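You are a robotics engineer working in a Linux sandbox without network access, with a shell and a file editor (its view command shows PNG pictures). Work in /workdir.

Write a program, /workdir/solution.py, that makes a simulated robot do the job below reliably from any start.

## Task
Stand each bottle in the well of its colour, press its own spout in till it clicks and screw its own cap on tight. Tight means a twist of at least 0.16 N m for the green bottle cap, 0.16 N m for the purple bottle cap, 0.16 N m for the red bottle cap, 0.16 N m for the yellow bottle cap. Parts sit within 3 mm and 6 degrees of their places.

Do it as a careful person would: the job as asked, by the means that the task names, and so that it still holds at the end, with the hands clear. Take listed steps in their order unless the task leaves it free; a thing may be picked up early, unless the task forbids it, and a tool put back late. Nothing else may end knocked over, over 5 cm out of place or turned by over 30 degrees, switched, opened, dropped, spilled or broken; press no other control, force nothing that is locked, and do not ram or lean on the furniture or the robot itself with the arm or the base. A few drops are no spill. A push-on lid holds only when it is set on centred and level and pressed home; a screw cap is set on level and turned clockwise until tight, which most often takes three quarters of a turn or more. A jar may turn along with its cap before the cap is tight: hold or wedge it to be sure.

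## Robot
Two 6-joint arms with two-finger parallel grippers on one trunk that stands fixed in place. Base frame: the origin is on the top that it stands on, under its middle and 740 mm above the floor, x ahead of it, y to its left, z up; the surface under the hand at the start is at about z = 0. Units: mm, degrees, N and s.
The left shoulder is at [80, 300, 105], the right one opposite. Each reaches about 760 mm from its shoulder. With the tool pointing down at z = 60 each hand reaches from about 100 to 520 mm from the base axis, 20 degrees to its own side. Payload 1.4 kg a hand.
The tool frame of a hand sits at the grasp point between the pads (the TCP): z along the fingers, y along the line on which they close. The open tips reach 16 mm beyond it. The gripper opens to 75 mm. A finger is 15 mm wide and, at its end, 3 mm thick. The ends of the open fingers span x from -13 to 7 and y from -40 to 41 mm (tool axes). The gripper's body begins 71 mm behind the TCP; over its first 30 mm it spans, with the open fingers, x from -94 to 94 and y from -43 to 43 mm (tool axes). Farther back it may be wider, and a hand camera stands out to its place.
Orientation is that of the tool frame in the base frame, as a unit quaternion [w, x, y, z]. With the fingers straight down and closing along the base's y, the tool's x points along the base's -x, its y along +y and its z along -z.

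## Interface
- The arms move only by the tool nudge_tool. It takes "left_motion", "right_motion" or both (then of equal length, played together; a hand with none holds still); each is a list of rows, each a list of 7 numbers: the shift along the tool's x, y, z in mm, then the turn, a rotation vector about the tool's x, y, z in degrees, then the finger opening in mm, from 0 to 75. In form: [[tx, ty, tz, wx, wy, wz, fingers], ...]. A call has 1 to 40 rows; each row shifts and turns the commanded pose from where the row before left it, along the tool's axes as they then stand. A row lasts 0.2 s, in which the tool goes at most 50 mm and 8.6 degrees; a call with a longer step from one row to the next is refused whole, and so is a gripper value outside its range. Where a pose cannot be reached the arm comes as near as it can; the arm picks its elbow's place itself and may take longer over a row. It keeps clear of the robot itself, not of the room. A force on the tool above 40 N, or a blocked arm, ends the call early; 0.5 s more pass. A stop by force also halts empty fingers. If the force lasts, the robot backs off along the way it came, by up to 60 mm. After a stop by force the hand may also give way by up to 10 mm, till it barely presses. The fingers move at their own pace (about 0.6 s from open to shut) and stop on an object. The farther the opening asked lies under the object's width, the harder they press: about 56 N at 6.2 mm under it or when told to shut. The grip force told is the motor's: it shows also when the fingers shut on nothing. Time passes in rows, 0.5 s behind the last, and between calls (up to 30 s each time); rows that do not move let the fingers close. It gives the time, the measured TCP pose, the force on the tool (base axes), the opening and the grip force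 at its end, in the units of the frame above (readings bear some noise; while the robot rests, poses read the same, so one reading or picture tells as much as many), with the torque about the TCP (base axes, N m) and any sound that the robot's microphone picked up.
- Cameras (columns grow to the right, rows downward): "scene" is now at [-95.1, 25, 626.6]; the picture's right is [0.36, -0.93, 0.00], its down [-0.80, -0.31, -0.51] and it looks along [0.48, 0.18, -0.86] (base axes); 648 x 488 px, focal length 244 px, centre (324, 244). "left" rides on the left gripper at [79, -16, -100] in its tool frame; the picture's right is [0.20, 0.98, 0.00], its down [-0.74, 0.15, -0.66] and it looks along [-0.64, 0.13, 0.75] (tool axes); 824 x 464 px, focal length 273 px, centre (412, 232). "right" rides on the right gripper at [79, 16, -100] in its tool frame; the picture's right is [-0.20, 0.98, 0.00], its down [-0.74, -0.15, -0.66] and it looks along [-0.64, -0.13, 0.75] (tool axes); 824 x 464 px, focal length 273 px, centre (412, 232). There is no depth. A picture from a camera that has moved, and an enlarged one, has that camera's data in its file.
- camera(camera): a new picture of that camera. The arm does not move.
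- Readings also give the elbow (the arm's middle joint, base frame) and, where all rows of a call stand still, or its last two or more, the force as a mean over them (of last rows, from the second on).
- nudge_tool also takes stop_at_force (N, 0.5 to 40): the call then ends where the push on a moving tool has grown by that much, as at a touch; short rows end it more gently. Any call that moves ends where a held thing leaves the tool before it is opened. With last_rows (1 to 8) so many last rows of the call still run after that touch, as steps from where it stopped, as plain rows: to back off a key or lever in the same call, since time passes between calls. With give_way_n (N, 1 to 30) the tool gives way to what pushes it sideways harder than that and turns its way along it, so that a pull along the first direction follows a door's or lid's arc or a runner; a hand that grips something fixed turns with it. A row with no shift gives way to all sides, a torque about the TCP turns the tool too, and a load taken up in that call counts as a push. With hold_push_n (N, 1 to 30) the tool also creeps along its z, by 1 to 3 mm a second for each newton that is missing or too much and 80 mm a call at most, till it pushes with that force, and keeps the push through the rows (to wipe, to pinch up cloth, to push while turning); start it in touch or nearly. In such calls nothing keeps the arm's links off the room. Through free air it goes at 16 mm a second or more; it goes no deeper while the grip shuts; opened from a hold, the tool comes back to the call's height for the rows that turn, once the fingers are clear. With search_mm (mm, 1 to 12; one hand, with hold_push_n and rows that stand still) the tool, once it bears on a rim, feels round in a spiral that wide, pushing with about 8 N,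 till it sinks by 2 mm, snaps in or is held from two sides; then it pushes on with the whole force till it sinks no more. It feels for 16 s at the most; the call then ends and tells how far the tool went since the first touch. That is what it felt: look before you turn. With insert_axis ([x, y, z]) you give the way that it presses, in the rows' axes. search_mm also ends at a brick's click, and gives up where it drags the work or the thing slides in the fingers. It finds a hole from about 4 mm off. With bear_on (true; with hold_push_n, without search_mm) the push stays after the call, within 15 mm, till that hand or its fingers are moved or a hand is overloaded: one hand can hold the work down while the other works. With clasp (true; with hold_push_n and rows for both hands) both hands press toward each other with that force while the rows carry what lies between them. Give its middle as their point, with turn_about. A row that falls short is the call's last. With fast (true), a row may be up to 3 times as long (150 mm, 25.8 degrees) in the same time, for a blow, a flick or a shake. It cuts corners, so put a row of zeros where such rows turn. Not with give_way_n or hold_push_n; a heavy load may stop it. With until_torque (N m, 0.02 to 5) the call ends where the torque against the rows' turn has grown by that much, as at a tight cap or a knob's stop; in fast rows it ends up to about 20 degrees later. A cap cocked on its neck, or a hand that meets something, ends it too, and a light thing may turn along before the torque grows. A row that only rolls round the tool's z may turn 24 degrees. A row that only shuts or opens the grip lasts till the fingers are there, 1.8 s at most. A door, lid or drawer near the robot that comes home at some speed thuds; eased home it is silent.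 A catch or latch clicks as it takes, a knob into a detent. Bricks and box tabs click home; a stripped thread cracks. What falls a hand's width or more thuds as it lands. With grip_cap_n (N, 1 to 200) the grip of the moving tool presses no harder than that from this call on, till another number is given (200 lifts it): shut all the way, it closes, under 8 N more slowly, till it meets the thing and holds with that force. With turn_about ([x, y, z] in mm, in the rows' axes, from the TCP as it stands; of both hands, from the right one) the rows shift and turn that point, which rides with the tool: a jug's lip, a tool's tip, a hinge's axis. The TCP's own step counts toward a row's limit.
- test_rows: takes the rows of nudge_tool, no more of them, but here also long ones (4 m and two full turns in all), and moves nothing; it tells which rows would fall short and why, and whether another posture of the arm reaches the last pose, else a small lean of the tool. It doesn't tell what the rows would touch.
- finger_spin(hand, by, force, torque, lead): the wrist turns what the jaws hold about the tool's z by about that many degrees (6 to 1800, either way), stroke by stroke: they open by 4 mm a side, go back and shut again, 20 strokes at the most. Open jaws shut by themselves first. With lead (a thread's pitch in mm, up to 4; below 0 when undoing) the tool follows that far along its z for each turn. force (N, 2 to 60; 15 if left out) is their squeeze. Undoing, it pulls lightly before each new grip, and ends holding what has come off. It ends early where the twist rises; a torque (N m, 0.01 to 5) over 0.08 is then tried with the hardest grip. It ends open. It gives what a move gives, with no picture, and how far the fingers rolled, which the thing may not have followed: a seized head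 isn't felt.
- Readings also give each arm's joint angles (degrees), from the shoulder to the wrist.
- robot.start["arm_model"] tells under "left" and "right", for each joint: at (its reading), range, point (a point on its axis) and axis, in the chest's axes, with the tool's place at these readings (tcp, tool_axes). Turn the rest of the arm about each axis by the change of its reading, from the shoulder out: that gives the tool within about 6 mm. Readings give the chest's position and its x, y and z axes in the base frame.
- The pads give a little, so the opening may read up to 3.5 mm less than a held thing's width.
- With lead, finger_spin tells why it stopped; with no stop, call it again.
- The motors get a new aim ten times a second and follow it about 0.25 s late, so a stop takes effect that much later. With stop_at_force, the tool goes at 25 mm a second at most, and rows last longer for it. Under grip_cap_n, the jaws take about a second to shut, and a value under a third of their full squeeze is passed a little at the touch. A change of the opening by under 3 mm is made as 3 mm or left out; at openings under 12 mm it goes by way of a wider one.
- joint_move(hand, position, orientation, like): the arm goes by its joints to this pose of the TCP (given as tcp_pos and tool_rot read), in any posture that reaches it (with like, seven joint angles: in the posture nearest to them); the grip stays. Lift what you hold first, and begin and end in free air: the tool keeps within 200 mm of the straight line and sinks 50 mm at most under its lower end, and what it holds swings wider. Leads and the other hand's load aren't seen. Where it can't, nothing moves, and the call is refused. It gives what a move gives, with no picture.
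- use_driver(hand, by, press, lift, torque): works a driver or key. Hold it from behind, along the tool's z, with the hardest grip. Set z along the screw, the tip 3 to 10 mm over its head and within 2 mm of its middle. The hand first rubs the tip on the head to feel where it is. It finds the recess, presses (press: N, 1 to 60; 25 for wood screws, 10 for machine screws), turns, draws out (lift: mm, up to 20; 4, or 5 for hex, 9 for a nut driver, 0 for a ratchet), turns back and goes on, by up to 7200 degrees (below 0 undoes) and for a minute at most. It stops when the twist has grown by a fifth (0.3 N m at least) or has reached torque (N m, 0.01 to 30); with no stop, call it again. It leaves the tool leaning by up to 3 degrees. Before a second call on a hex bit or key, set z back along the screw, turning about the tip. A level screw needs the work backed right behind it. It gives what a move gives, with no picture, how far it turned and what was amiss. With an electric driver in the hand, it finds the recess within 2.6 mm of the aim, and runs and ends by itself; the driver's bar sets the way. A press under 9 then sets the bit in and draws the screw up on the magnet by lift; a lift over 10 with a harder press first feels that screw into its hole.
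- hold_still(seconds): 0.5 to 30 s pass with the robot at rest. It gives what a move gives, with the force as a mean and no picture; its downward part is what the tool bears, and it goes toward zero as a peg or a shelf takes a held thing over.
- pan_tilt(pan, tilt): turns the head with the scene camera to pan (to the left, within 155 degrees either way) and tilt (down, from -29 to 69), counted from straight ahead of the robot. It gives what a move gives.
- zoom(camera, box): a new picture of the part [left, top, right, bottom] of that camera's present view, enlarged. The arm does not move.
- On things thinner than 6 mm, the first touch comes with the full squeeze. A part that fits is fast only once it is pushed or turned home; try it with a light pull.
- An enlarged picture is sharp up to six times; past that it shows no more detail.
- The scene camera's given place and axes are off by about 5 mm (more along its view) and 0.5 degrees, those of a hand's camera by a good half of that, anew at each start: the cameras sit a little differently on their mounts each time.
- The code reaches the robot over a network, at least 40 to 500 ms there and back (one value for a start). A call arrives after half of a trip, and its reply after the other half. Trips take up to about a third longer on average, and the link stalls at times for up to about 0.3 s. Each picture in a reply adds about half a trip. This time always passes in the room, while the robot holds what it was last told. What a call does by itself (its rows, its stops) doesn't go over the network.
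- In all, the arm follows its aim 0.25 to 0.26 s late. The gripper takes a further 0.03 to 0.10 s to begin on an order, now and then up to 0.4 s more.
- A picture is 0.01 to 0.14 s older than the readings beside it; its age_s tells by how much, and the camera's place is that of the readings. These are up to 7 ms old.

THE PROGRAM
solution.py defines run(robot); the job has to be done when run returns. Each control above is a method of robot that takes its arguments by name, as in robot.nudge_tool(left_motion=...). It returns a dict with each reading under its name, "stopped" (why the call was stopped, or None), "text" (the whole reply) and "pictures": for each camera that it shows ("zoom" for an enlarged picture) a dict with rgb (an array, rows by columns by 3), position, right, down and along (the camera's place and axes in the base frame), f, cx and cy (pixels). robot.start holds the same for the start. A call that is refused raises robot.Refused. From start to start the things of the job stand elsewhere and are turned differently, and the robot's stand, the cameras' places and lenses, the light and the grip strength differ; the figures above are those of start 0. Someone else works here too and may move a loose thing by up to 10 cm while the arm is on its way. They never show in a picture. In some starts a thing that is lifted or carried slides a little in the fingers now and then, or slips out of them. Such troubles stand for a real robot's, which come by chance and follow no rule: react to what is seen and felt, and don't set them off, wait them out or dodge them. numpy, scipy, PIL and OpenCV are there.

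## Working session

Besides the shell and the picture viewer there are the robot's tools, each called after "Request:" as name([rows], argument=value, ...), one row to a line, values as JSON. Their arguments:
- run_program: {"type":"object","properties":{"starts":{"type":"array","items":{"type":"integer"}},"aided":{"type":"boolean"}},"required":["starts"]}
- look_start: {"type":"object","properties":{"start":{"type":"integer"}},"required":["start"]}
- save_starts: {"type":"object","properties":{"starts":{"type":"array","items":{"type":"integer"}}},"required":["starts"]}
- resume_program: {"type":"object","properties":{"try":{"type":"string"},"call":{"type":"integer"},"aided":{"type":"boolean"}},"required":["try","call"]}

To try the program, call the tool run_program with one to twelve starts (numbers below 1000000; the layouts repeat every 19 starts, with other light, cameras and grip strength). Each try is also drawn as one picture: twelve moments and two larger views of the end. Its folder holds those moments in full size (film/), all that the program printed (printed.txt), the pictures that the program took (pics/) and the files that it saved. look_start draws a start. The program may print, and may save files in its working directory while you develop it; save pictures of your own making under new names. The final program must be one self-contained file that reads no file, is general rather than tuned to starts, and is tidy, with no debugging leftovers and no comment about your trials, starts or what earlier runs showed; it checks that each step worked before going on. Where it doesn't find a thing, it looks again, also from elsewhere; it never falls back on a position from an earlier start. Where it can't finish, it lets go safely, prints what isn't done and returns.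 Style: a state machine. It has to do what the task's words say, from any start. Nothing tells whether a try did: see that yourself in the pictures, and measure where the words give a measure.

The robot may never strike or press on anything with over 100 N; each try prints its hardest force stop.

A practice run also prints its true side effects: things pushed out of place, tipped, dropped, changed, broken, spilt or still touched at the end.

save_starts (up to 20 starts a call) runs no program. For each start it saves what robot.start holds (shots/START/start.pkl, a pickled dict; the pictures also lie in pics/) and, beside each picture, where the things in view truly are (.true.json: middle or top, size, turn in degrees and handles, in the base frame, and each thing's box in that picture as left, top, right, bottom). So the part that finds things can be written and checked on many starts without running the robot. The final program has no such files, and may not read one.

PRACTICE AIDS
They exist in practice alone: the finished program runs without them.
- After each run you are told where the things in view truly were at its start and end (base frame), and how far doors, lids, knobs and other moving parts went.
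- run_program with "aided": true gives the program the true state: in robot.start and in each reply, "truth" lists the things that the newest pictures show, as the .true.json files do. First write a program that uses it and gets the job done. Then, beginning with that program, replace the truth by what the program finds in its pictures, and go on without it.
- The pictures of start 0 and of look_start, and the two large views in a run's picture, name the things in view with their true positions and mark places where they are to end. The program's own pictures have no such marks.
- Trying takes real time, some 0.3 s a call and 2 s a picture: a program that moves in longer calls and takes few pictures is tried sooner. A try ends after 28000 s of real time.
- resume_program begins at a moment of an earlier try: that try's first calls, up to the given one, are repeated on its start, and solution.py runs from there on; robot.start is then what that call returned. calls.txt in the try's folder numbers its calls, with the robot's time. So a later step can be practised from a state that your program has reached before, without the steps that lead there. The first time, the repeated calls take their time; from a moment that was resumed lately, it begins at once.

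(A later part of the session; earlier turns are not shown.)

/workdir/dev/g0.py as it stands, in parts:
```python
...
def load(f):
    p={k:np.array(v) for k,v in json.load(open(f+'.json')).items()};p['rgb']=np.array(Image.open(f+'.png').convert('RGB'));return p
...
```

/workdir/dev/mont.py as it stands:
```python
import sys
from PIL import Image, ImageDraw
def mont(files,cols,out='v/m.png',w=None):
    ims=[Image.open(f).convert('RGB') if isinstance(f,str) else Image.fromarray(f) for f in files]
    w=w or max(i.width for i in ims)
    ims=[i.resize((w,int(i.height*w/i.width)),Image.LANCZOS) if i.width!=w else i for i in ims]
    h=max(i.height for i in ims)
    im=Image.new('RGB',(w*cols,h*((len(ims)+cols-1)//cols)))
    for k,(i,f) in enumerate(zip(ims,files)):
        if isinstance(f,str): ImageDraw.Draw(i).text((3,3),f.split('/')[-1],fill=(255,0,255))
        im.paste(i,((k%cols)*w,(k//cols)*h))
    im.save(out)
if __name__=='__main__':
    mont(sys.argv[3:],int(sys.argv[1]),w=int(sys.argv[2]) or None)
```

View /workdir/start0/pics/000_scene.png

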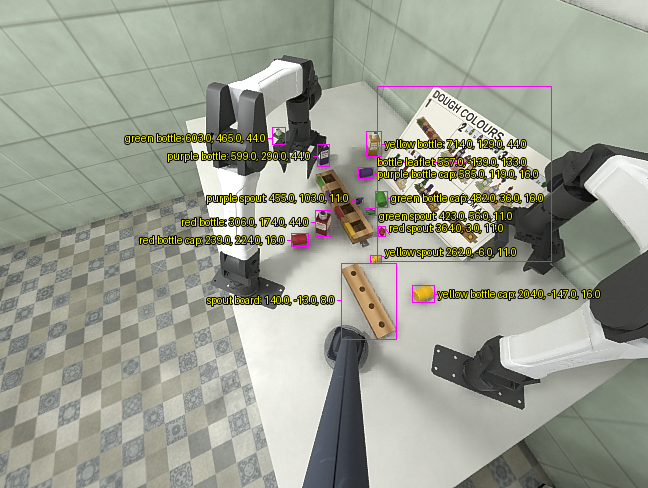

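```bash
cd /workdir; cat shots/0/pics/000_scene.true.json; echo; cat runs/006_start12/printed.txt | tail -60; cat dev/p2.py; ls runs/005_start0 runs/005_start0/film
```

```text
{"time_s": 0.0, "things": [{"name": "green bottle", "centre": [603.0, 465.0, 44.0], "size": [36.0, 36.0, 88.0], "yaw": 75.0, "tilt": 0, "foot_top_z": [0.0, 88.0], "box": [272, 127, 285, 144]}, {"name": "purple bottle", "centre": [599.0, 290.0, 44.0], "size": [36.0, 36.0, 88.0], "yaw": -133.0, "tilt": 0, "foot_top_z": [0.0, 88.0], "box": [317, 144, 329, 166]}, {"name": "red bottle", "centre": [306.0, 174.0, 44.0], "size": [36.0, 36.0, 88.0], "yaw": 180.0, "tilt": 0, "foot_top_z": [0.0, 88.0], "box": [315, 210, 331, 236]}, {"name": "yellow bottle", "centre": [714.0, 129.0, 44.0], "size": [36.0, 36.0, 88.0], "yaw": -63.0, "tilt": 0, "foot_top_z": [0.0, 88.0], "box": [366, 131, 381, 156]}, {"name": "green spout", "centre": [423.0, 56.0, 11.0], "size": [21.0, 21.0, 32.0], "yaw": -80.0, "tilt": 90, "foot_top_z": [0.0, 21.0], "box": [365, 208, 375, 215]}, {"name": "green bottle cap", "centre": [482.0, 36.0, 16.0], "size": [32.0, 32.0, 44.0], "yaw": 28.0, "tilt": 90, "foot_top_z": [0.0, 32.0], "box": [375, 191, 387, 207]}, {"name": "purple spout", "centre": [455.0, 103.0, 11.0], "size": [21.0, 21.0, 32.0], "yaw": 150.0, "tilt": 90, "foot_top_z": [0.0, 21.0], "box": [355, 197, 363, 205]}, {"name": "purple bottle cap", "centre": [585.0, 119.0, 16.0], "size": [32.0, 32.0, 44.0], "yaw": -50.0, "tilt": 90, "foot_top_z": [0.0, 32.0], "box": [358, 167, 373, 178]}, {"name": "red spout", "centre": [364.0, 3.0, 11.0], "size": [21.0, 21.0, 32.0], "yaw": -162.0, "tilt": 90, "foot_top_z": [0.0, 21.0], "box": [378, 226, 385, 236]}, {"name": "red bottle cap", "centre": [239.0, 224.0, 16.0], "size": [32.0, 32.0, 44.0],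 "yaw": 122.0, "tilt": 90, "foot_top_z": [0.0, 32.0], "box": [291, 233, 308, 246]}, {"name": "yellow spout", "centre": [262.0, -6.0, 11.0], "size": [21.0, 21.0, 32.0], "yaw": 135.0, "tilt": 90, "foot_top_z": [0.0, 21.0], "box": [370, 255, 381, 263]}, {"name": "yellow bottle cap", "centre": [204.0, -147.0, 16.0], "size": [32.0, 32.0, 44.0], "yaw": -46.0, "tilt": 90, "foot_top_z": [0.0, 32.0], "box": [412, 285, 434, 302]}, {"name": "bottle leaflet", "centre": [557.0, -139.0, 133.0], "size": [420.0, 193.0, 265.0], "yaw": -129.0, "tilt": 0, "foot_top_z": [0.0, 265.0], "box": [377, 86, 551, 261]}, {"name": "spout board", "centre": [140.0, -13.0, 8.0], "size": [200.0, 50.0, 15.0], "yaw": -135.0, "tilt": 0, "foot_top_z": [0.0, 15.0], "box": [341, 263, 396, 339]}]}
25 25.0 0.1
0 0.0 38.8
above [ 0.3 -0.7  1.7  0.  -0.1 -0.2]
time: 451.3
left_tcp_pos: [249.5, 329.4, 16.1]
left_tool_rot: [-0.001, 0.001, 1.0, 0.0]
left_force: [0.6, -0.2, 0.5]
left_moment: [0.02, 0.06, 0.0]
left_grip_width: 0.0
left_finger_force: 39.5
left_joint angles: [-7.1, -2.2, 0.0, 132.4, 49.9, 90.1, -7.2]
left_elbow: [70.1, 300.9, 369.0]
right_tcp_pos: [306.0, -297.9, 125.8]
right_tool_rot: [-0.011, -0.001, 1.0, 0.001]
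right_force: [0.3, 0.1, -0.4]
right_moment: [-0.01, -0.01, 0.03]
right_grip_width: 74.9
right_finger_force: 0.0
right_joint angles: [0.4, 5.1, 0.0, 99.3, 76.9, 89.9, 0.3]
right_elbow: [103.0, -300.0, 368.0]
left joints allow a tu
[249.2, 329.1, 34.6] [0.2, 0.0, -0.3]
time: 457.2
left_tcp_pos: [249.8, 329.3, 15.7]
left_tool_rot: [0.003, 0.0, 1.0, 0.001]
left_force: [0.8, 0.3, 12.0]
left_mean force: [0.84, 0.08, 8.45]
left_moment: [-0.05, 0.11, -0.02]
left_grip_width: 0.0
left_finger_force: 38.9
left_joint angles: [-7.1, -2.5, 0.0, 132.8, 49.3, 90.1, -7.1]
left_elbow: [69.1, 300.8, 369.0]
right_tcp_pos: [306.0, -297.9, 125.8]
right_tool_rot: [-0.011, -0.001, 1.0, 0.001]
right_force: [-0.6, 0.9, -0.1]
right_mean force: [-0.03, -0.15, -0.01]
right_moment: [0.02, -0.03, -0.01]
right_grip_width: 74.9
right_finger_force: 0.1
right_joint angles: [0.4, 5.1, 0.0, 99
[248.1, 328.8, 22.7] [-0.5, 0.2, -1.0]
time: 476.3
left_tcp_pos: [250.7, 329.0, 15.6]
left_tool_rot: [-0.002, 0.005, 1.0, 0.001]
left_force: [0.2, 1.2, 9.4]
left_mean force: [0.23, 0.12, 9.4]
left_moment: [-0.06, -0.01, 0.04]
left_grip_width: 0.0
left_finger_force: 39.3
left_joint angles: [-6.8, -1.8, 0.0, 132.2, 49.8, 90.2, -7.4]
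left_elbow: [71.9, 301.2, 368.8]
right_tcp_pos: [306.0, -297.9, 125.8]
right_tool_rot: [-0.011, -0.001, 1.0, 0.001]
right_force: [-0.9, -0.6, -0.3]
right_mean force: [-0.01, 0.01, -0.08]
right_moment: [-0.01, -0.01, 0.0]
right_grip_width: 74.9
right_finger_force: 0.1
right_joint angles: [0.4, 5.1, 0.0, 99
[252.0, 329.5, 23.4] [-0.2, -0.5, -0.1]
import pickle
np.set_printoptions(precision=1,suppress=True,linewidth=170)
def run(robot):
    r=robot.start
    cmd={h:tcp(r,h) for h in SIDE}
    log=[]
    def goq(h,q,g=75):
        q0=ik(h,cmd[h]);q=np.array(q,float)
        n=int(np.ceil(np.abs(q-q0).max()/4))+1
        Ms=[cmd[h]]+[fk(h,q0+(q-q0)*(i+1)/n) for i in range(n)]
        rows=[step(a,b)+[g] for a,b in zip(Ms,Ms[1:])]+[[0]*6+[g]]*2
        for i in range(0,len(rows),40):
            r=robot.nudge_tool(**{h+'_motion':[[float(v) for v in x] for x in rows[i:i+40]]})
        cmd[h]=Ms[-1]
        print(h,q,'got',qread(r,h)-q,'dT',np.array(step(cmd[h],tcp(r,h))),'fk',np.array(step(fk(h,qread(r,h)),tcp(r,h))),r['stopped'],[v for k,v in r.items() if 'reach' in k],r[h+'_force'])
        return r
    def keep(r,p,tag): log.append(dict(tag=tag,r={k:v for k,v in r.items() if k!='pictures'},p=p))
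    h='left'
    goq(h,[0,-20,10,60,0,0])
    goq('right',[0,-45,20,60,0,0])
    r=goq(h,[30,-45,20,60,0,0])
    truth=robot.camera(camera='scene')
    keep(r,truth['pictures']['scene'],'scene')
    p=truth['pictures']['scene']
    for t in truth['truth']:
        if 'leaflet' in t['name']: continue
        c=proj(p,t['centre'])
        keep(r,robot.zoom(camera='scene',box=[int(c[0])-54,int(c[1])-40,int(c[0])+54,int(c[1])+41])['pictures']['zoom'],t['name'])
    rack=np.array([410,150,20.]) if True else None
    c=proj(p,rack)
    keep(r,robot.zoom(camera='scene',box=[int(c[0])-72,int(c[1])-54,int(c[0])+72,int(c[1])+54])['pictures']['zoom'],'rack')
    rng=np.random.default_rng(1)
    pts=np.array([[0,40,16,1],[0,-40,16,1],[-94,60,-71,1],[-94,-60,-71,1],[104,-17,-100,1],[0,0,16,1]]).T
    def ok(q):
        M=fk(h,q);P=(M@pts)[:3]
        return P[2].min()>108 and (P[0]-P[1]).max()<480 and P[1].min()>-100
    lo=np.array([-70,-30,-60,-30,-60,-110]);hi=np.array([10,60,50,86,60,110])
    goq(h,[0,-20,10,60,0,0]);n=0
    while n<36:
        q=rng.uniform(lo,hi);M=fk(h,q)
        if not ok(q) or M[2,3]>190 or M[2,2]>-0.4: continue
        C=(M@[79,-16,-100,1])[:3];al=M[:3,:3]@[-.64,.13,.75]
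        d=rack-C
        if d@al/np.linalg.norm(d)<0.88 or np.linalg.norm(d)>330: continue
        q0=ik(h,cmd[h])
        if not all(ok(q0+(q-q0)*s) for s in np.linspace(0,1,20)): continue
        r=goq(h,q);n+=1
        keep(r,robot.camera(camera=h)['pictures'][h],'hand')
        if n%4==0:
            for dq in (4,-4):
                goq(h,q+dq*np.array([1,-.3,-.3,-.3,1,1]));r=goq(h,q)
                keep(r,robot.camera(camera=h)['pictures'][h],'back%d'%dq)
    pickle.dump(dict(log=log,truth=truth['truth']),open('log.pkl','wb'))
runs/005_start0:
calls.txt
film
film.png
log.pkl
pics
printed.txt
solution.py

runs/005_start0/film:
00_0s.png
01_16s.png
02_38s.png
03_58s.png
04_77s.png
05_92s.png
06_113s.png
07_127s.png
08_162s.png
09_201s.png
10_227s.png
11_260s.png
```

```bash
cd /workdir; head -36 runs/006_start12/printed.txt; python3 dev/err2.py; ls runs/005_start0/pics | head -50
```

```text
still ['3.5/0.59', '2.7/0.51', '2.6/0.45', '2.6/0.45', '2.5/0.45'] [-0.8  2.5  0.4  0.4 -2.4 -0. ]
still ['0.7/0.22', '0.7/0.22', '0.7/0.22', '0.7/0.22', '0.7/0.22'] [-1.1  1.5 -2.5  1.6  2.6 -1.2]
still ['2.5/0.79', '2.5/0.79', '2.5/0.79', '2.4/0.81', '2.4/0.81'] [-1.3  4.8 -4.   7.5 -0.4 -4.8]
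still ['1.6/0.32', '1.6/0.32', '1.7/0.32', '1.7/0.32', '1.7/0.32'] [ 1.6  0.5 -2.1  2.9  1.6  0.1]
still ['1.0/0.08', '1.1/0.17', '1.1/0.17', '1.2/0.17', '1.2/0.17'] [-1.7  1.1 -1.7  0.   0.4  0. ]
int ['1.9/0.64', '0.8/0.22', '1.4/0.30', '0.3/0.31', '0.7/0.16'] [ 0.9 -2.2  3.4 -2.3 -1.2 -0.3]
int ['2.2/0.31', '1.2/0.30', '1.4/0.29', '1.5/0.29', '0.8/0.31'] [ 1.7 -1.2  1.6 -0.1 -3.7  0.5]
int ['2.0/0.36', '1.0/0.24', '0.5/0.24', '0.7/0.24', '1.8/0.39'] [ 0.2 -2.7 -0.9  1.2 -0.4  2.8]
int ['2.8/0.43', '1.1/0.28', '1.5/0.28', '1.2/0.22', '1.3/0.12'] [-0.3  2.2 -0.3 -1.1 -0.7 -0.8]
int ['2.2/0.35', '1.2/0.21', '0.7/0.14', '0.8/0.27', '1.0/0.28'] [-0.6 -1.1  2.4 -0.7  1.  -3. ]
qdither ['1.3/0.37', '1.6/0.15', '2.0/0.30', '1.4/0.13', '1.4/0.19'] [ 0.4  1.6 -1.5 -1.6  0.7 -0.5]
qdither ['2.0/0.42', '1.3/0.16', '0.4/0.17', '1.0/0.11', '0.9/0.27'] [ 1.6  1.7 -1.   0.2 -1.2 -1.3]
qdither ['2.3/0.21', '0.3/0.26', '0.4/0.13', '0.3/0.08', '0.6/0.30'] [ 0.7  0.  -0.1  1.2 -2.1 -1.6]
qdither ['1.5/0.18', '1.2/0.23', '0.4/0.18', '1.0/0.19', '1.1/0.23'] [-1.  -1.2  1.7 -1.4 -0.8 -2.5]
qdither ['1.0/0.22', '0.6/0.22', '1.2/0.18', '1.3/0.17', '1.0/0.21'] [ 0.3  0.9  1.  -2.4  0.7 -1.7]
qdither2 ['1.4/0.49', '0.8/0.33', '1.3/0.33', '1.4/0.31', '1.1/0.16'] [ 0.8  2.5 -3.5  1.  -0.6 -1. ]
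qdither2 ['2.4/0.36', '1.8/0.30', '1.1/0.20', '1.2/0.38', '1.3/0.35'] [ 1.   2.1 -2.8  0.4 -2.4 -1.9]
qdither2 ['2.7/0.56', '1.7/0.37', '0.8/0.18', '1.7/0.30', '1.5/0.16'] [ 0.2  2.3 -2.9 -0.2 -1.  -0.8]
qdither2 ['1.3/0.25', '1.3/0.31', '1.6/0.32', '1.6/0.31', '1.1/0.39'] [ 0.7  2.1 -2.2  0.1 -1.8 -3.1]
qdither2 ['2.7/0.17', '0.7/0.23', '1.2/0.38', '0.6/0.47', '0.5/0.26'] [ 0.9 -1.4  2.2 -1.7 -0.7 -1.6]
qdither+int ['2.2/0.73', '0.7/0.22', '0.6/0.30', '0.4/0.23', '0.3/0.08'] [-0.4 -0.5  0.1 -0.  -0.1  0.3]
qdither+int ['3.5/0.86', '0.2/0.35', '0.8/0.29', '0.8/0.27', '0.5/0.08'] [ 0.   1.3 -1.6  0.7  0.6 -0.3]
qdither+int ['3.1/0.48', '0.8/0.29', '0.6/0.28', '0.3/0.39', '1.0/0.23'] [ 1.9  1.3 -2.7  1.1 -2.5 -0.3]
qdither+int ['2.4/0.28', '1.3/0.21', '1.0/0.33', '0.8/0.24', '0.5/0.26'] [-0.9  0.2 -0.1  1.2  1.6 -3.1]
qdither+int ['1.3/0.61', '0.8/0.47', '0.8/0.25', '1.1/0.16', '0.4/0.29'] [-0.5  1.9 -1.9  2.2  0.2  1.5]
0 [ 1.6  4.2  5.3  7.8 10.  11.6 13.5 15.3 14.7 13.6 11.6 10.4  8.3  6.8  5.4  1.9  0.3 -2.3 -1.7  0.2]
1 [-0.3  4.5  5.1  5.6  7.5  8.5 13.3 13.7 13.9 14.5 14.5  9.5  9.8  8.9  3.8  3.5  1.8  2.1  1.6  2. ]
2 [ 1.5  6.9  7.   6.9  6.8  8.4 10.4 13.4 13.4  9.1  9.8  8.7  6.1  5.  -0.7  0.1 -0.8 -5.2 -3.8  0.2]
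3 [ 3.   3.2  3.2 10.7 10.9 10.8 16.2 16.6 16.6 14.2 14.1 10.7 10.4  5.8  6.   2.5  3.1 -3.  -3.2  2.8]
4 [-3.1  2.9  2.7 11.8 11.4 10.8 10.8 15.4 15.4 11.8 12.6 12.5  5.6  5.9 -0.1  0.8  1.4 -4.4 -4.8  3.9]
5 [ 1.2  1.2  0.5  4.4  4.4  8.8  9.6 13.3 14.2 14.3  8.9  9.3  7.1  7.1  4.6 -0.3 -0.3 -1.4 -1.2 -1.2]
75 74.9 0.2
50 49.9 0.1
25 25.0 0.1
0 0.0 38.8
above [ 0.3 -0.7  1.7  0.  -0.1 -0.2]
[ 0.    1.6   4.51 -0.3  -0.36 -0.01] [0.   7.73 5.64 0.96 0.36 0.02]
['off', 'cam', 'sag'] rms [0.68 1.15 0.93 0.19 0.2  0.19]
      off [ 0.67  0.37 -4.38  1.73 -0.24 -0.27]
      cam [-5.22  0.58  3.99  0.02  0.09 -0.7 ]
      sag [-0.    0.03  0.73 -0.35  0.48 -1.19]
['off', 'cam', 'sag', 'base'] rms [0.3  0.36 0.3  0.08 0.09 0.07]
      off [ 0.04 -0.07 -0.21  1.92 -0.1  -0.98]
      cam [-5.53 -0.59  1.27  0.11 -0.06 -0.52]
      sag [-0.    0.04  0.02  0.38  0.78  1.9 ]
      base [ 7.98  1.13 -3.57 -0.08 -0.51  0.04]
['off', 'cam', 'sag', 'play'] rms [0.71 1.16 0.85 0.18 0.17 0.17]
      off [ 0.68  0.19 -2.45  1.61 -0.26 -0.26]
      cam [-5.16  0.55  3.85  0.01  0.1  -0.67]
      sag [-0.    0.04  0.83 -0.8   0.21 -0.08]
      play [-0.    0.19 -2.45  0.36  0.05 -0.08]
['off', 'cam', 'sag', 'len', 'tilt'] rms [0.59 0.85 0.76 0.1  0.1  0.09]
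      off [ 0.18 -0.47 -0.02  1.46 -0.15 -0.81]
      cam [-5.53 -0.29  3.61  0.1  -0.06 -0.59]
      sag [0.   0.03 0.06 0.31 0.12 0.48]
      len [ 1.95  0.73  2.76 -0.42 -0.    2.83 -0.    0.  ]
      tilt [-0.04  0.   -0.07  0.23 -0.03 -0.16  0.01  0.    0.    0.  ]
['off', 'cam', 'sag', 'gain'] rms [0.71 1.11 0.58 0.21 0.17 0.19]
      off [ 0.65  0.14 -3.22 -0.72 -0.16 -0.37]
      cam [-5.21  0.24  3.95  0.06 -0.03 -0.55]
      sag [ 0.    0.11  0.44  0.91 -1.95 -3.57]
      gain [-0.04 -0.59  1.24  3.13 -1.6  -0.05]
['off', 'cam', 'sag', 'flex'] rms [0.77 1.03 0.7  0.17 0.22 0.15]
      off [ 0.68  0.53 -4.52  2.02 -0.09 -1.65]
      cam [-5.33  1.14  4.89  0.13  0.01  0.68]
      sag [ 0.    0.02  0.68 -0.06  1.69  0.64]
      flex [-0.98 -0.31]
['off', 'cam', 'sag', 'play', 'base', 'len', 'tilt', 'gain', 'flex'] rms [0.27 0.33 0.27 0.06 0.08 0.06]
      off [-0.1  -0.05 -0.18  1.34  0.09 -0.93]
      cam [-5.45 -0.57  1.61  0.09 -0.08 -0.49]
      sag [-0.    0.08  0.06  0.41 -0.56  0.01]
      play [-0.   -0.05 -0.18  0.14  0.12  0.07]
      base [ 7.72  0.99 -1.88 -0.11 -0.6  -0.1 ]
      len [ 0.07 -0.65 -0.13 -0.1  -0.    0.5  -0.    0.  ]
      tilt [-0.11 -0.2   0.08  0.05  0.21  0.07  0.01  0.    0.    0.  ]
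      gain [-0.3  -0.36  0.22  0.46 -0.8  -0.06]
      flex [-0.12 -0.09]
000_left.json
000_left.png
000_right.json
000_right.png
000_scene.json
000_scene.png
005_scene.json
005_scene.png
006_zoom.json
006_zoom.png
007_zoom.json
007_zoom.png
008_zoom.json
008_zoom.png
009_zoom.json
009_zoom.png
010_zoom.json
010_zoom.png
011_zoom.json
011_zoom.png
012_zoom.json
012_zoom.png
013_zoom.json
013_zoom.png
014_zoom.json
014_zoom.png
015_zoom.json
015_zoom.png
016_zoom.json
016_zoom.png
017_zoom.json
017_zoom.png
018_zoom.json
018_zoom.png
019_zoom.json
019_zoom.png
023_left.json
023_left.png
026_left.json
026_left.png
028_left.json
028_left.png
031_left.json
031_left.png
034_left.json
034_left.png
038_left.json
038_left.png
041_left.json
041_left.png
```

```bash
cd /workdir; P=runs/005_start0/pics; python3 dev/mont.py 4 480 $P/006_zoom.png $P/008_zoom.png $P/009_zoom.png $P/010_zoom.png $P/011_zoom.png $P/012_zoom.png $P/013_zoom.png $P/015_zoom.png $P/016_zoom.png $P/017_zoom.png $P/018_zoom.png $P/019_zoom.png
```

```text
(no output)
```

View /workdir/v/m.png

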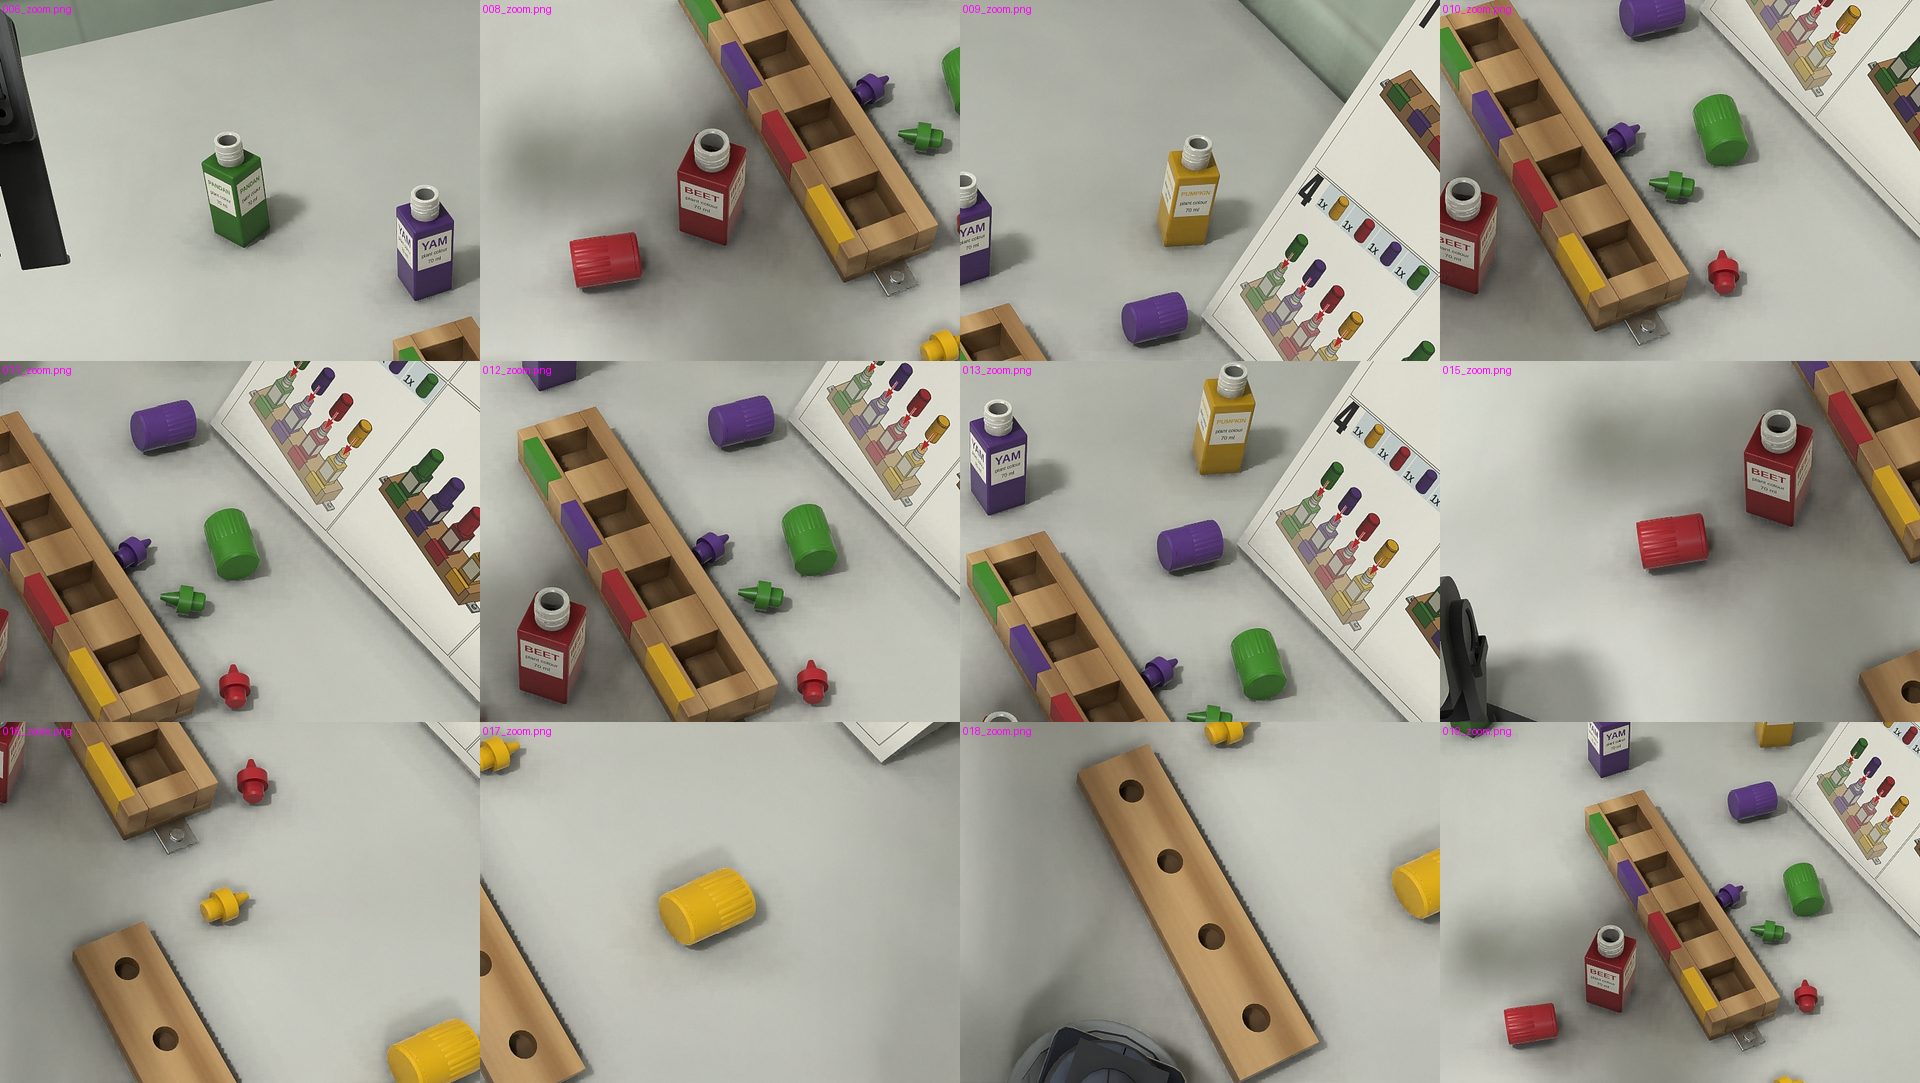

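```bash
cd /workdir; python3 dev/g0.py; cat runs/005_start0/pics/005_scene.json; echo; cat runs/005_start0/pics/006_zoom.json; echo; cat runs/005_start0/pics/023_left.json; echo; python3 - <<'E'
import pickle,json,numpy as np
d=pickle.load(open('shots/0/start.pkl','rb'))
print({k:(v if k not in('pictures','text','arm_model') else '..') for k,v in d.items()})
print({k:v for k,v in d['pictures']['left'].items() if k!='rgb'})
for s in (1,16):
    for t in json.load(open(f'shots/{s}/pics/000_scene.true.json'))['things']:
        if 'spout' in t['name']: print(s,t)
E
```

```text
{"position": [-95.1, 25.0, 626.6], "right": [0.3593, -0.9332, 0.0], "down": [-0.8004, -0.3081, -0.5142], "along": [0.4798, 0.1847, -0.8577], "f": 243.8, "cx": 324.0, "cy": 244.0, "age_s": 0.115}
{"position": [-95.1, 25.0, 626.6], "right": [0.3593, -0.9332, 0.0], "down": [-0.8004, -0.3081, -0.5142], "along": [0.4798, 0.1847, -0.8577], "f": 1462.7, "cx": 582.0, "cy": 877.0, "age_s": 0.09}
{"position": [167.3, 272.4, 196.4], "right": [0.539, 0.6693, -0.5113], "down": [0.5824, 0.1424, 0.8003], "along": [0.6085, -0.7292, -0.3131], "f": 273.0, "cx": 412.0, "cy": 232.0, "age_s": 0.104}
{'stopped': None, 'text': '..', 'time': 0.0, 'left_tcp_pos': [397.9, 296.9, 121.8], 'left_tool_rot': [-0.01, 0.001, 1.0, -0.002], 'left_force': [0.9, -0.2, 0.0], 'left_moment': [0.02, -0.02, 0.02], 'left_grip_width': 75.0, 'left_finger_force': 0.0, 'left_joint angles': [0.4, 25.8, 0.0, 73.8, 81.5, 89.8, 0.3], 'left_elbow': [195.0, 299.1, 342.9], 'right_tcp_pos': [306.0, -297.2, 125.1], 'right_tool_rot': [-0.012, -0.001, 1.0, 0.002], 'right_force': [0.1, -0.2, 0.3], 'right_moment': [-0.02, -0.01, -0.03], 'right_grip_width': 75.0, 'right_finger_force': 0.0, 'right_joint angles': [0.4, 5.1, 0.0, 99.4, 76.8, 89.8, 0.4], 'right_elbow':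 [104.0, -299.9, 367.8], 'chest position': [0.1, -0.2, 104.9], 'chest axes': [[1.0, 0.0, 0.0], [0.0, 1.0, 0.0], [0.0, 0.0, 1.0]], 'head pan, tilt': [21.1, 59.1], 'pictures': '..', 'arm_model': '..'}
{'position': array([321. , 281.1, 222.7]), 'right': array([-0.202 ,  0.9794,  0.    ]), 'down': array([0.7509, 0.1549, 0.642 ]), 'along': array([ 0.6288,  0.1298, -0.7667]), 'f': 273.0, 'cx': 412.0, 'cy': 232.0, 'age_s': 0.111}
1 {'name': 'green spout', 'centre': [280.0, 144.0, 11.0], 'size': [21.0, 21.0, 32.0], 'yaw': -3.0, 'tilt': 90, 'foot_top_z': [0.0, 21.0], 'box': [287, 250, 297, 263]}
1 {'name': 'purple spout', 'centre': [258.0, -192.0, 11.0], 'size': [21.0, 21.0, 32.0], 'yaw': -5.0, 'tilt': 90, 'foot_top_z': [0.0, 21.0], 'box': [432, 279, 442, 294]}
1 {'name': 'red spout', 'centre': [436.0, 7.0, 11.0], 'size': [21.0, 21.0, 32.0], 'yaw': -89.0, 'tilt': 90, 'foot_top_z': [0.0, 21.0], 'box': [350, 211, 363, 219]}
1 {'name': 'yellow spout', 'centre': [335.0, 66.0, 24.0], 'size': [21.0, 21.0, 32.0], 'yaw': 168.0, 'tilt': 0, 'foot_top_z': [8.0, 40.0], 'box': [324, 235, 333, 244]}
1 {'name': 'spout board', 'centre': [140.0, -13.0, 8.0], 'size': [200.0, 50.0, 15.0], 'yaw': -135.0, 'tilt': 0, 'foot_top_z': [0.0, 15.0], 'box': [314, 282, 393, 375]}
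16 {'name': 'green spout', 'centre': [285.0, 249.0, 24.0], 'size': [21.0, 21.0, 32.0], 'yaw': 9.0, 'tilt': 0, 'foot_top_z': [8.0, 40.0], 'box': [308, 220, 316, 229]}
16 {'name': 'purple spout', 'centre': [338.0, 3.0, 11.0], 'size': [21.0, 21.0, 32.0], 'yaw': 39.0, 'tilt': 90, 'foot_top_z': [0.0, 21.0], 'box': [401, 239, 410, 251]}
16 {'name': 'yellow spout', 'centre': [359.0, 218.0, 11.0], 'size': [21.0, 21.0, 32.0], 'yaw': 150.0, 'tilt': 90, 'foot_top_z': [0.0, 21.0], 'box': [328, 208, 339, 216]}
16 {'name': 'spout board', 'centre': [208.0, 40.0, 8.0], 'size': [200.0, 50.0, 15.0], 'yaw': -90.0, 'tilt': 0, 'foot_top_z': [0.0, 15.0], 'box': [333, 257, 419, 310]}
```

View /workdir/v/m.png

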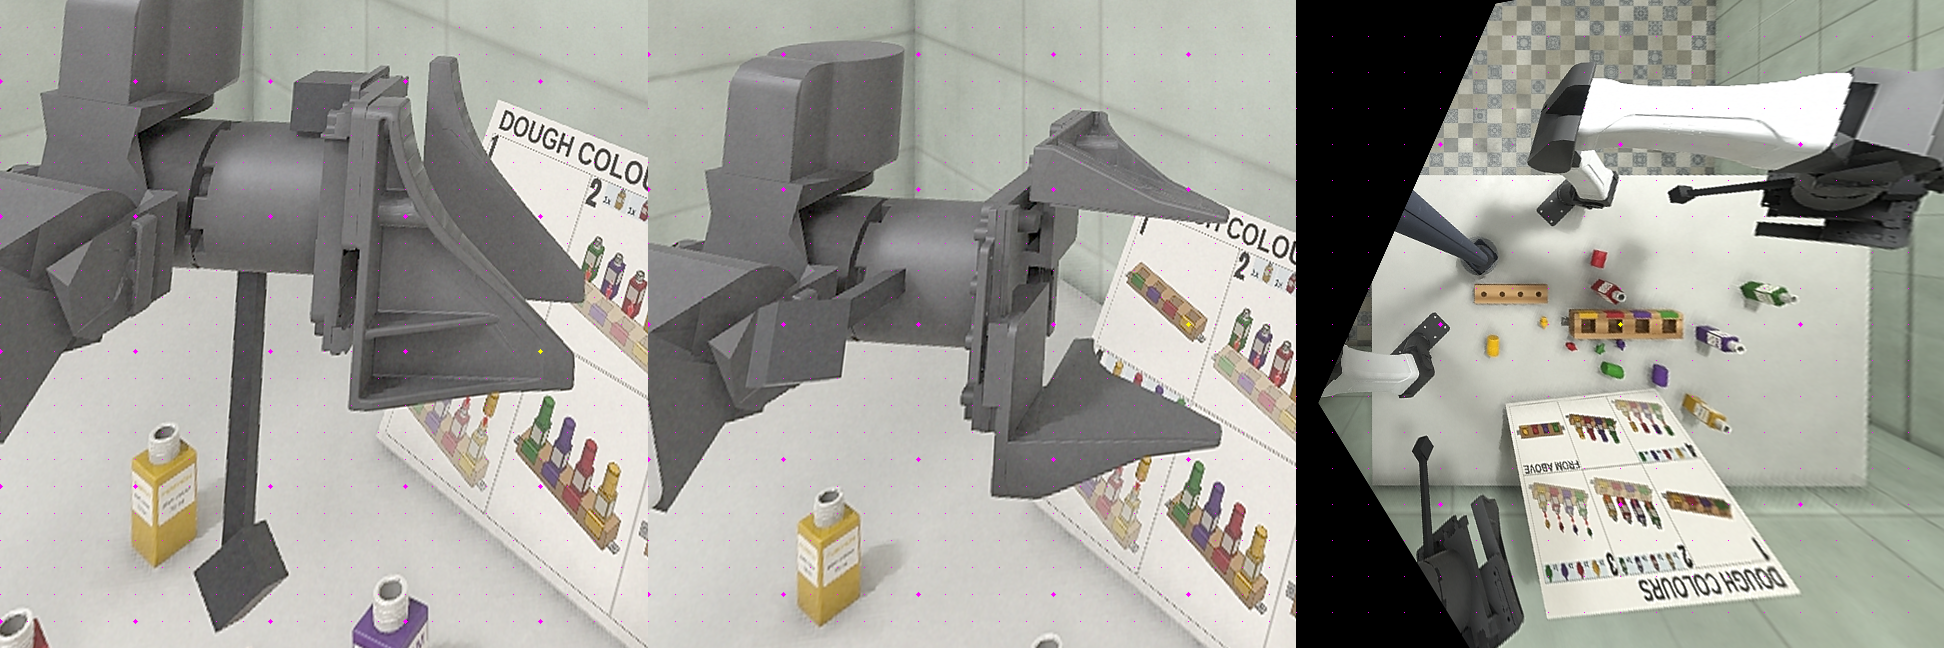

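```bash
cd /workdir; python3 - <<'E'
exec(open('dev/kin.py').read())
import pickle,json
for s in range(19):
    d=pickle.load(open(f'shots/{s}/start.pkl','rb'))
    th={t['name']:t for t in json.load(open(f'shots/{s}/pics/000_scene.true.json'))['things']}
    lf=th.get('bottle leaflet');b=th.get('spout board')
    print(s,d['left_tcp_pos'],d['right_tcp_pos'],d['head pan, tilt'],round(d['pictures']['scene']['f']),len(th),lf and (lf['centre'][:2],lf['yaw']),b and (b['centre'][:2],b['yaw']))
E
python3 dev/mont.py 5 390 $(for s in $(seq 0 18); do echo shots/$s/pics/000_scene.png; done)
```

```text
0 [397.9, 296.9, 121.8] [306.0, -297.2, 125.1] [21.1, 59.1] 244 14 ([557.0, -139.0], -129.0) ([140.0, -13.0], -135.0)
1 [397.0, 296.9, 110.2] [398.5, -297.0, 119.1] [9.2, 55.6] 308 14 ([670.0, -80.0], -136.0) ([140.0, -13.0], -135.0)
2 [388.9, 220.4, 147.7] [397.6, -297.5, 121.2] [-28.8, 54.8] 337 13 ([584.0, -19.0], -39.0) ([543.0, -532.0], -45.0)
3 [397.2, 300.0, 107.3] [396.3, -297.3, 123.5] [12.1, 50.7] 242 14 ([736.0, 10.0], -131.0) ([175.0, 23.0], -135.0)
4 [396.2, 297.2, 112.9] [398.0, -297.2, 120.1] [8.1, 55.2] 272 13 ([675.0, -52.0], -141.0) ([175.0, 23.0], -135.0)
5 [399.1, 296.6, 120.2] [299.2, -242.3, 125.1] [-3.6, 63.1] 309 14 ([541.0, -208.0], -138.0) ([34.0, -119.0], -135.0)
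6 [398.2, 297.3, 110.4] [306.3, -297.0, 124.9] [6.4, 52.3] 255 14 ([567.0, -130.0], -134.0) ([140.0, -13.0], -135.0)
7 [396.3, 296.9, 113.8] [398.1, -297.6, 120.7] [22.5, 47.4] 291 14 ([702.0, -13.0], -140.0) ([175.0, 23.0], -135.0)
8 [305.7, 297.1, 126.9] [396.7, -297.3, 122.6] [-7.9, 59.0] 286 14 ([617.0, 132.0], -45.0) ([543.0, -390.0], -45.0)
9 [396.4, 296.9, 117.2] [397.7, -297.3, 124.3] [4.4, 52.7] 284 14 ([725.0, 18.0], -127.0) ([175.0, 23.0], -135.0)
10 [396.5, 297.1, 119.1] [398.6, -296.9, 125.6] [16.9, 58.5] 273 14 ([688.0, -28.0], -134.0) ([140.0, -13.0], -135.0)
11 [396.6, 297.0, 119.3] [397.3, -299.4, 126.6] [-0.4, 58.1] 335 14 ([587.0, -61.0], -134.0) ([175.0, 23.0], -135.0)
12 [397.3, 296.8, 118.5] [306.1, -297.9, 125.7] [5.5, 55.7] 317 14 ([601.0, -123.0], -129.0) ([105.0, -48.0], -135.0)
13 [396.4, 296.9, 113.1] [398.1, -297.6, 119.8] [1.9, 58.2] 313 13 None ([175.0, 23.0], -135.0)
14 [305.3, 297.3, 134.0] [398.6, -297.1, 119.0] [-15.2, 59.4] 308 14 ([604.0, 138.0], -43.0) ([543.0, -390.0], -45.0)
15 [397.7, 296.8, 119.1] [306.0, -297.7, 125.7] [-4.8, 57.3] 273 14 ([600.0, -149.0], -137.0) ([105.0, -48.0], -135.0)
16 [397.8, 297.1, 112.9] [397.8, -297.1, 120.1] [25.6, 57.9] 283 13 ([570.0, 274.0], -85.0) ([208.0, 40.0], -90.0)
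17 [397.7, 296.7, 113.7] [398.1, -297.0, 120.7] [8.9, 54.5] 279 14 ([676.0, -45.0], -139.0) ([140.0, -13.0], -135.0)
18 [396.7, 296.8, 113.8] [398.0, -297.0, 120.5] [20.2, 57.0] 325 14 ([703.0, -14.0], -127.0) ([175.0, 23.0], -135.0)
```

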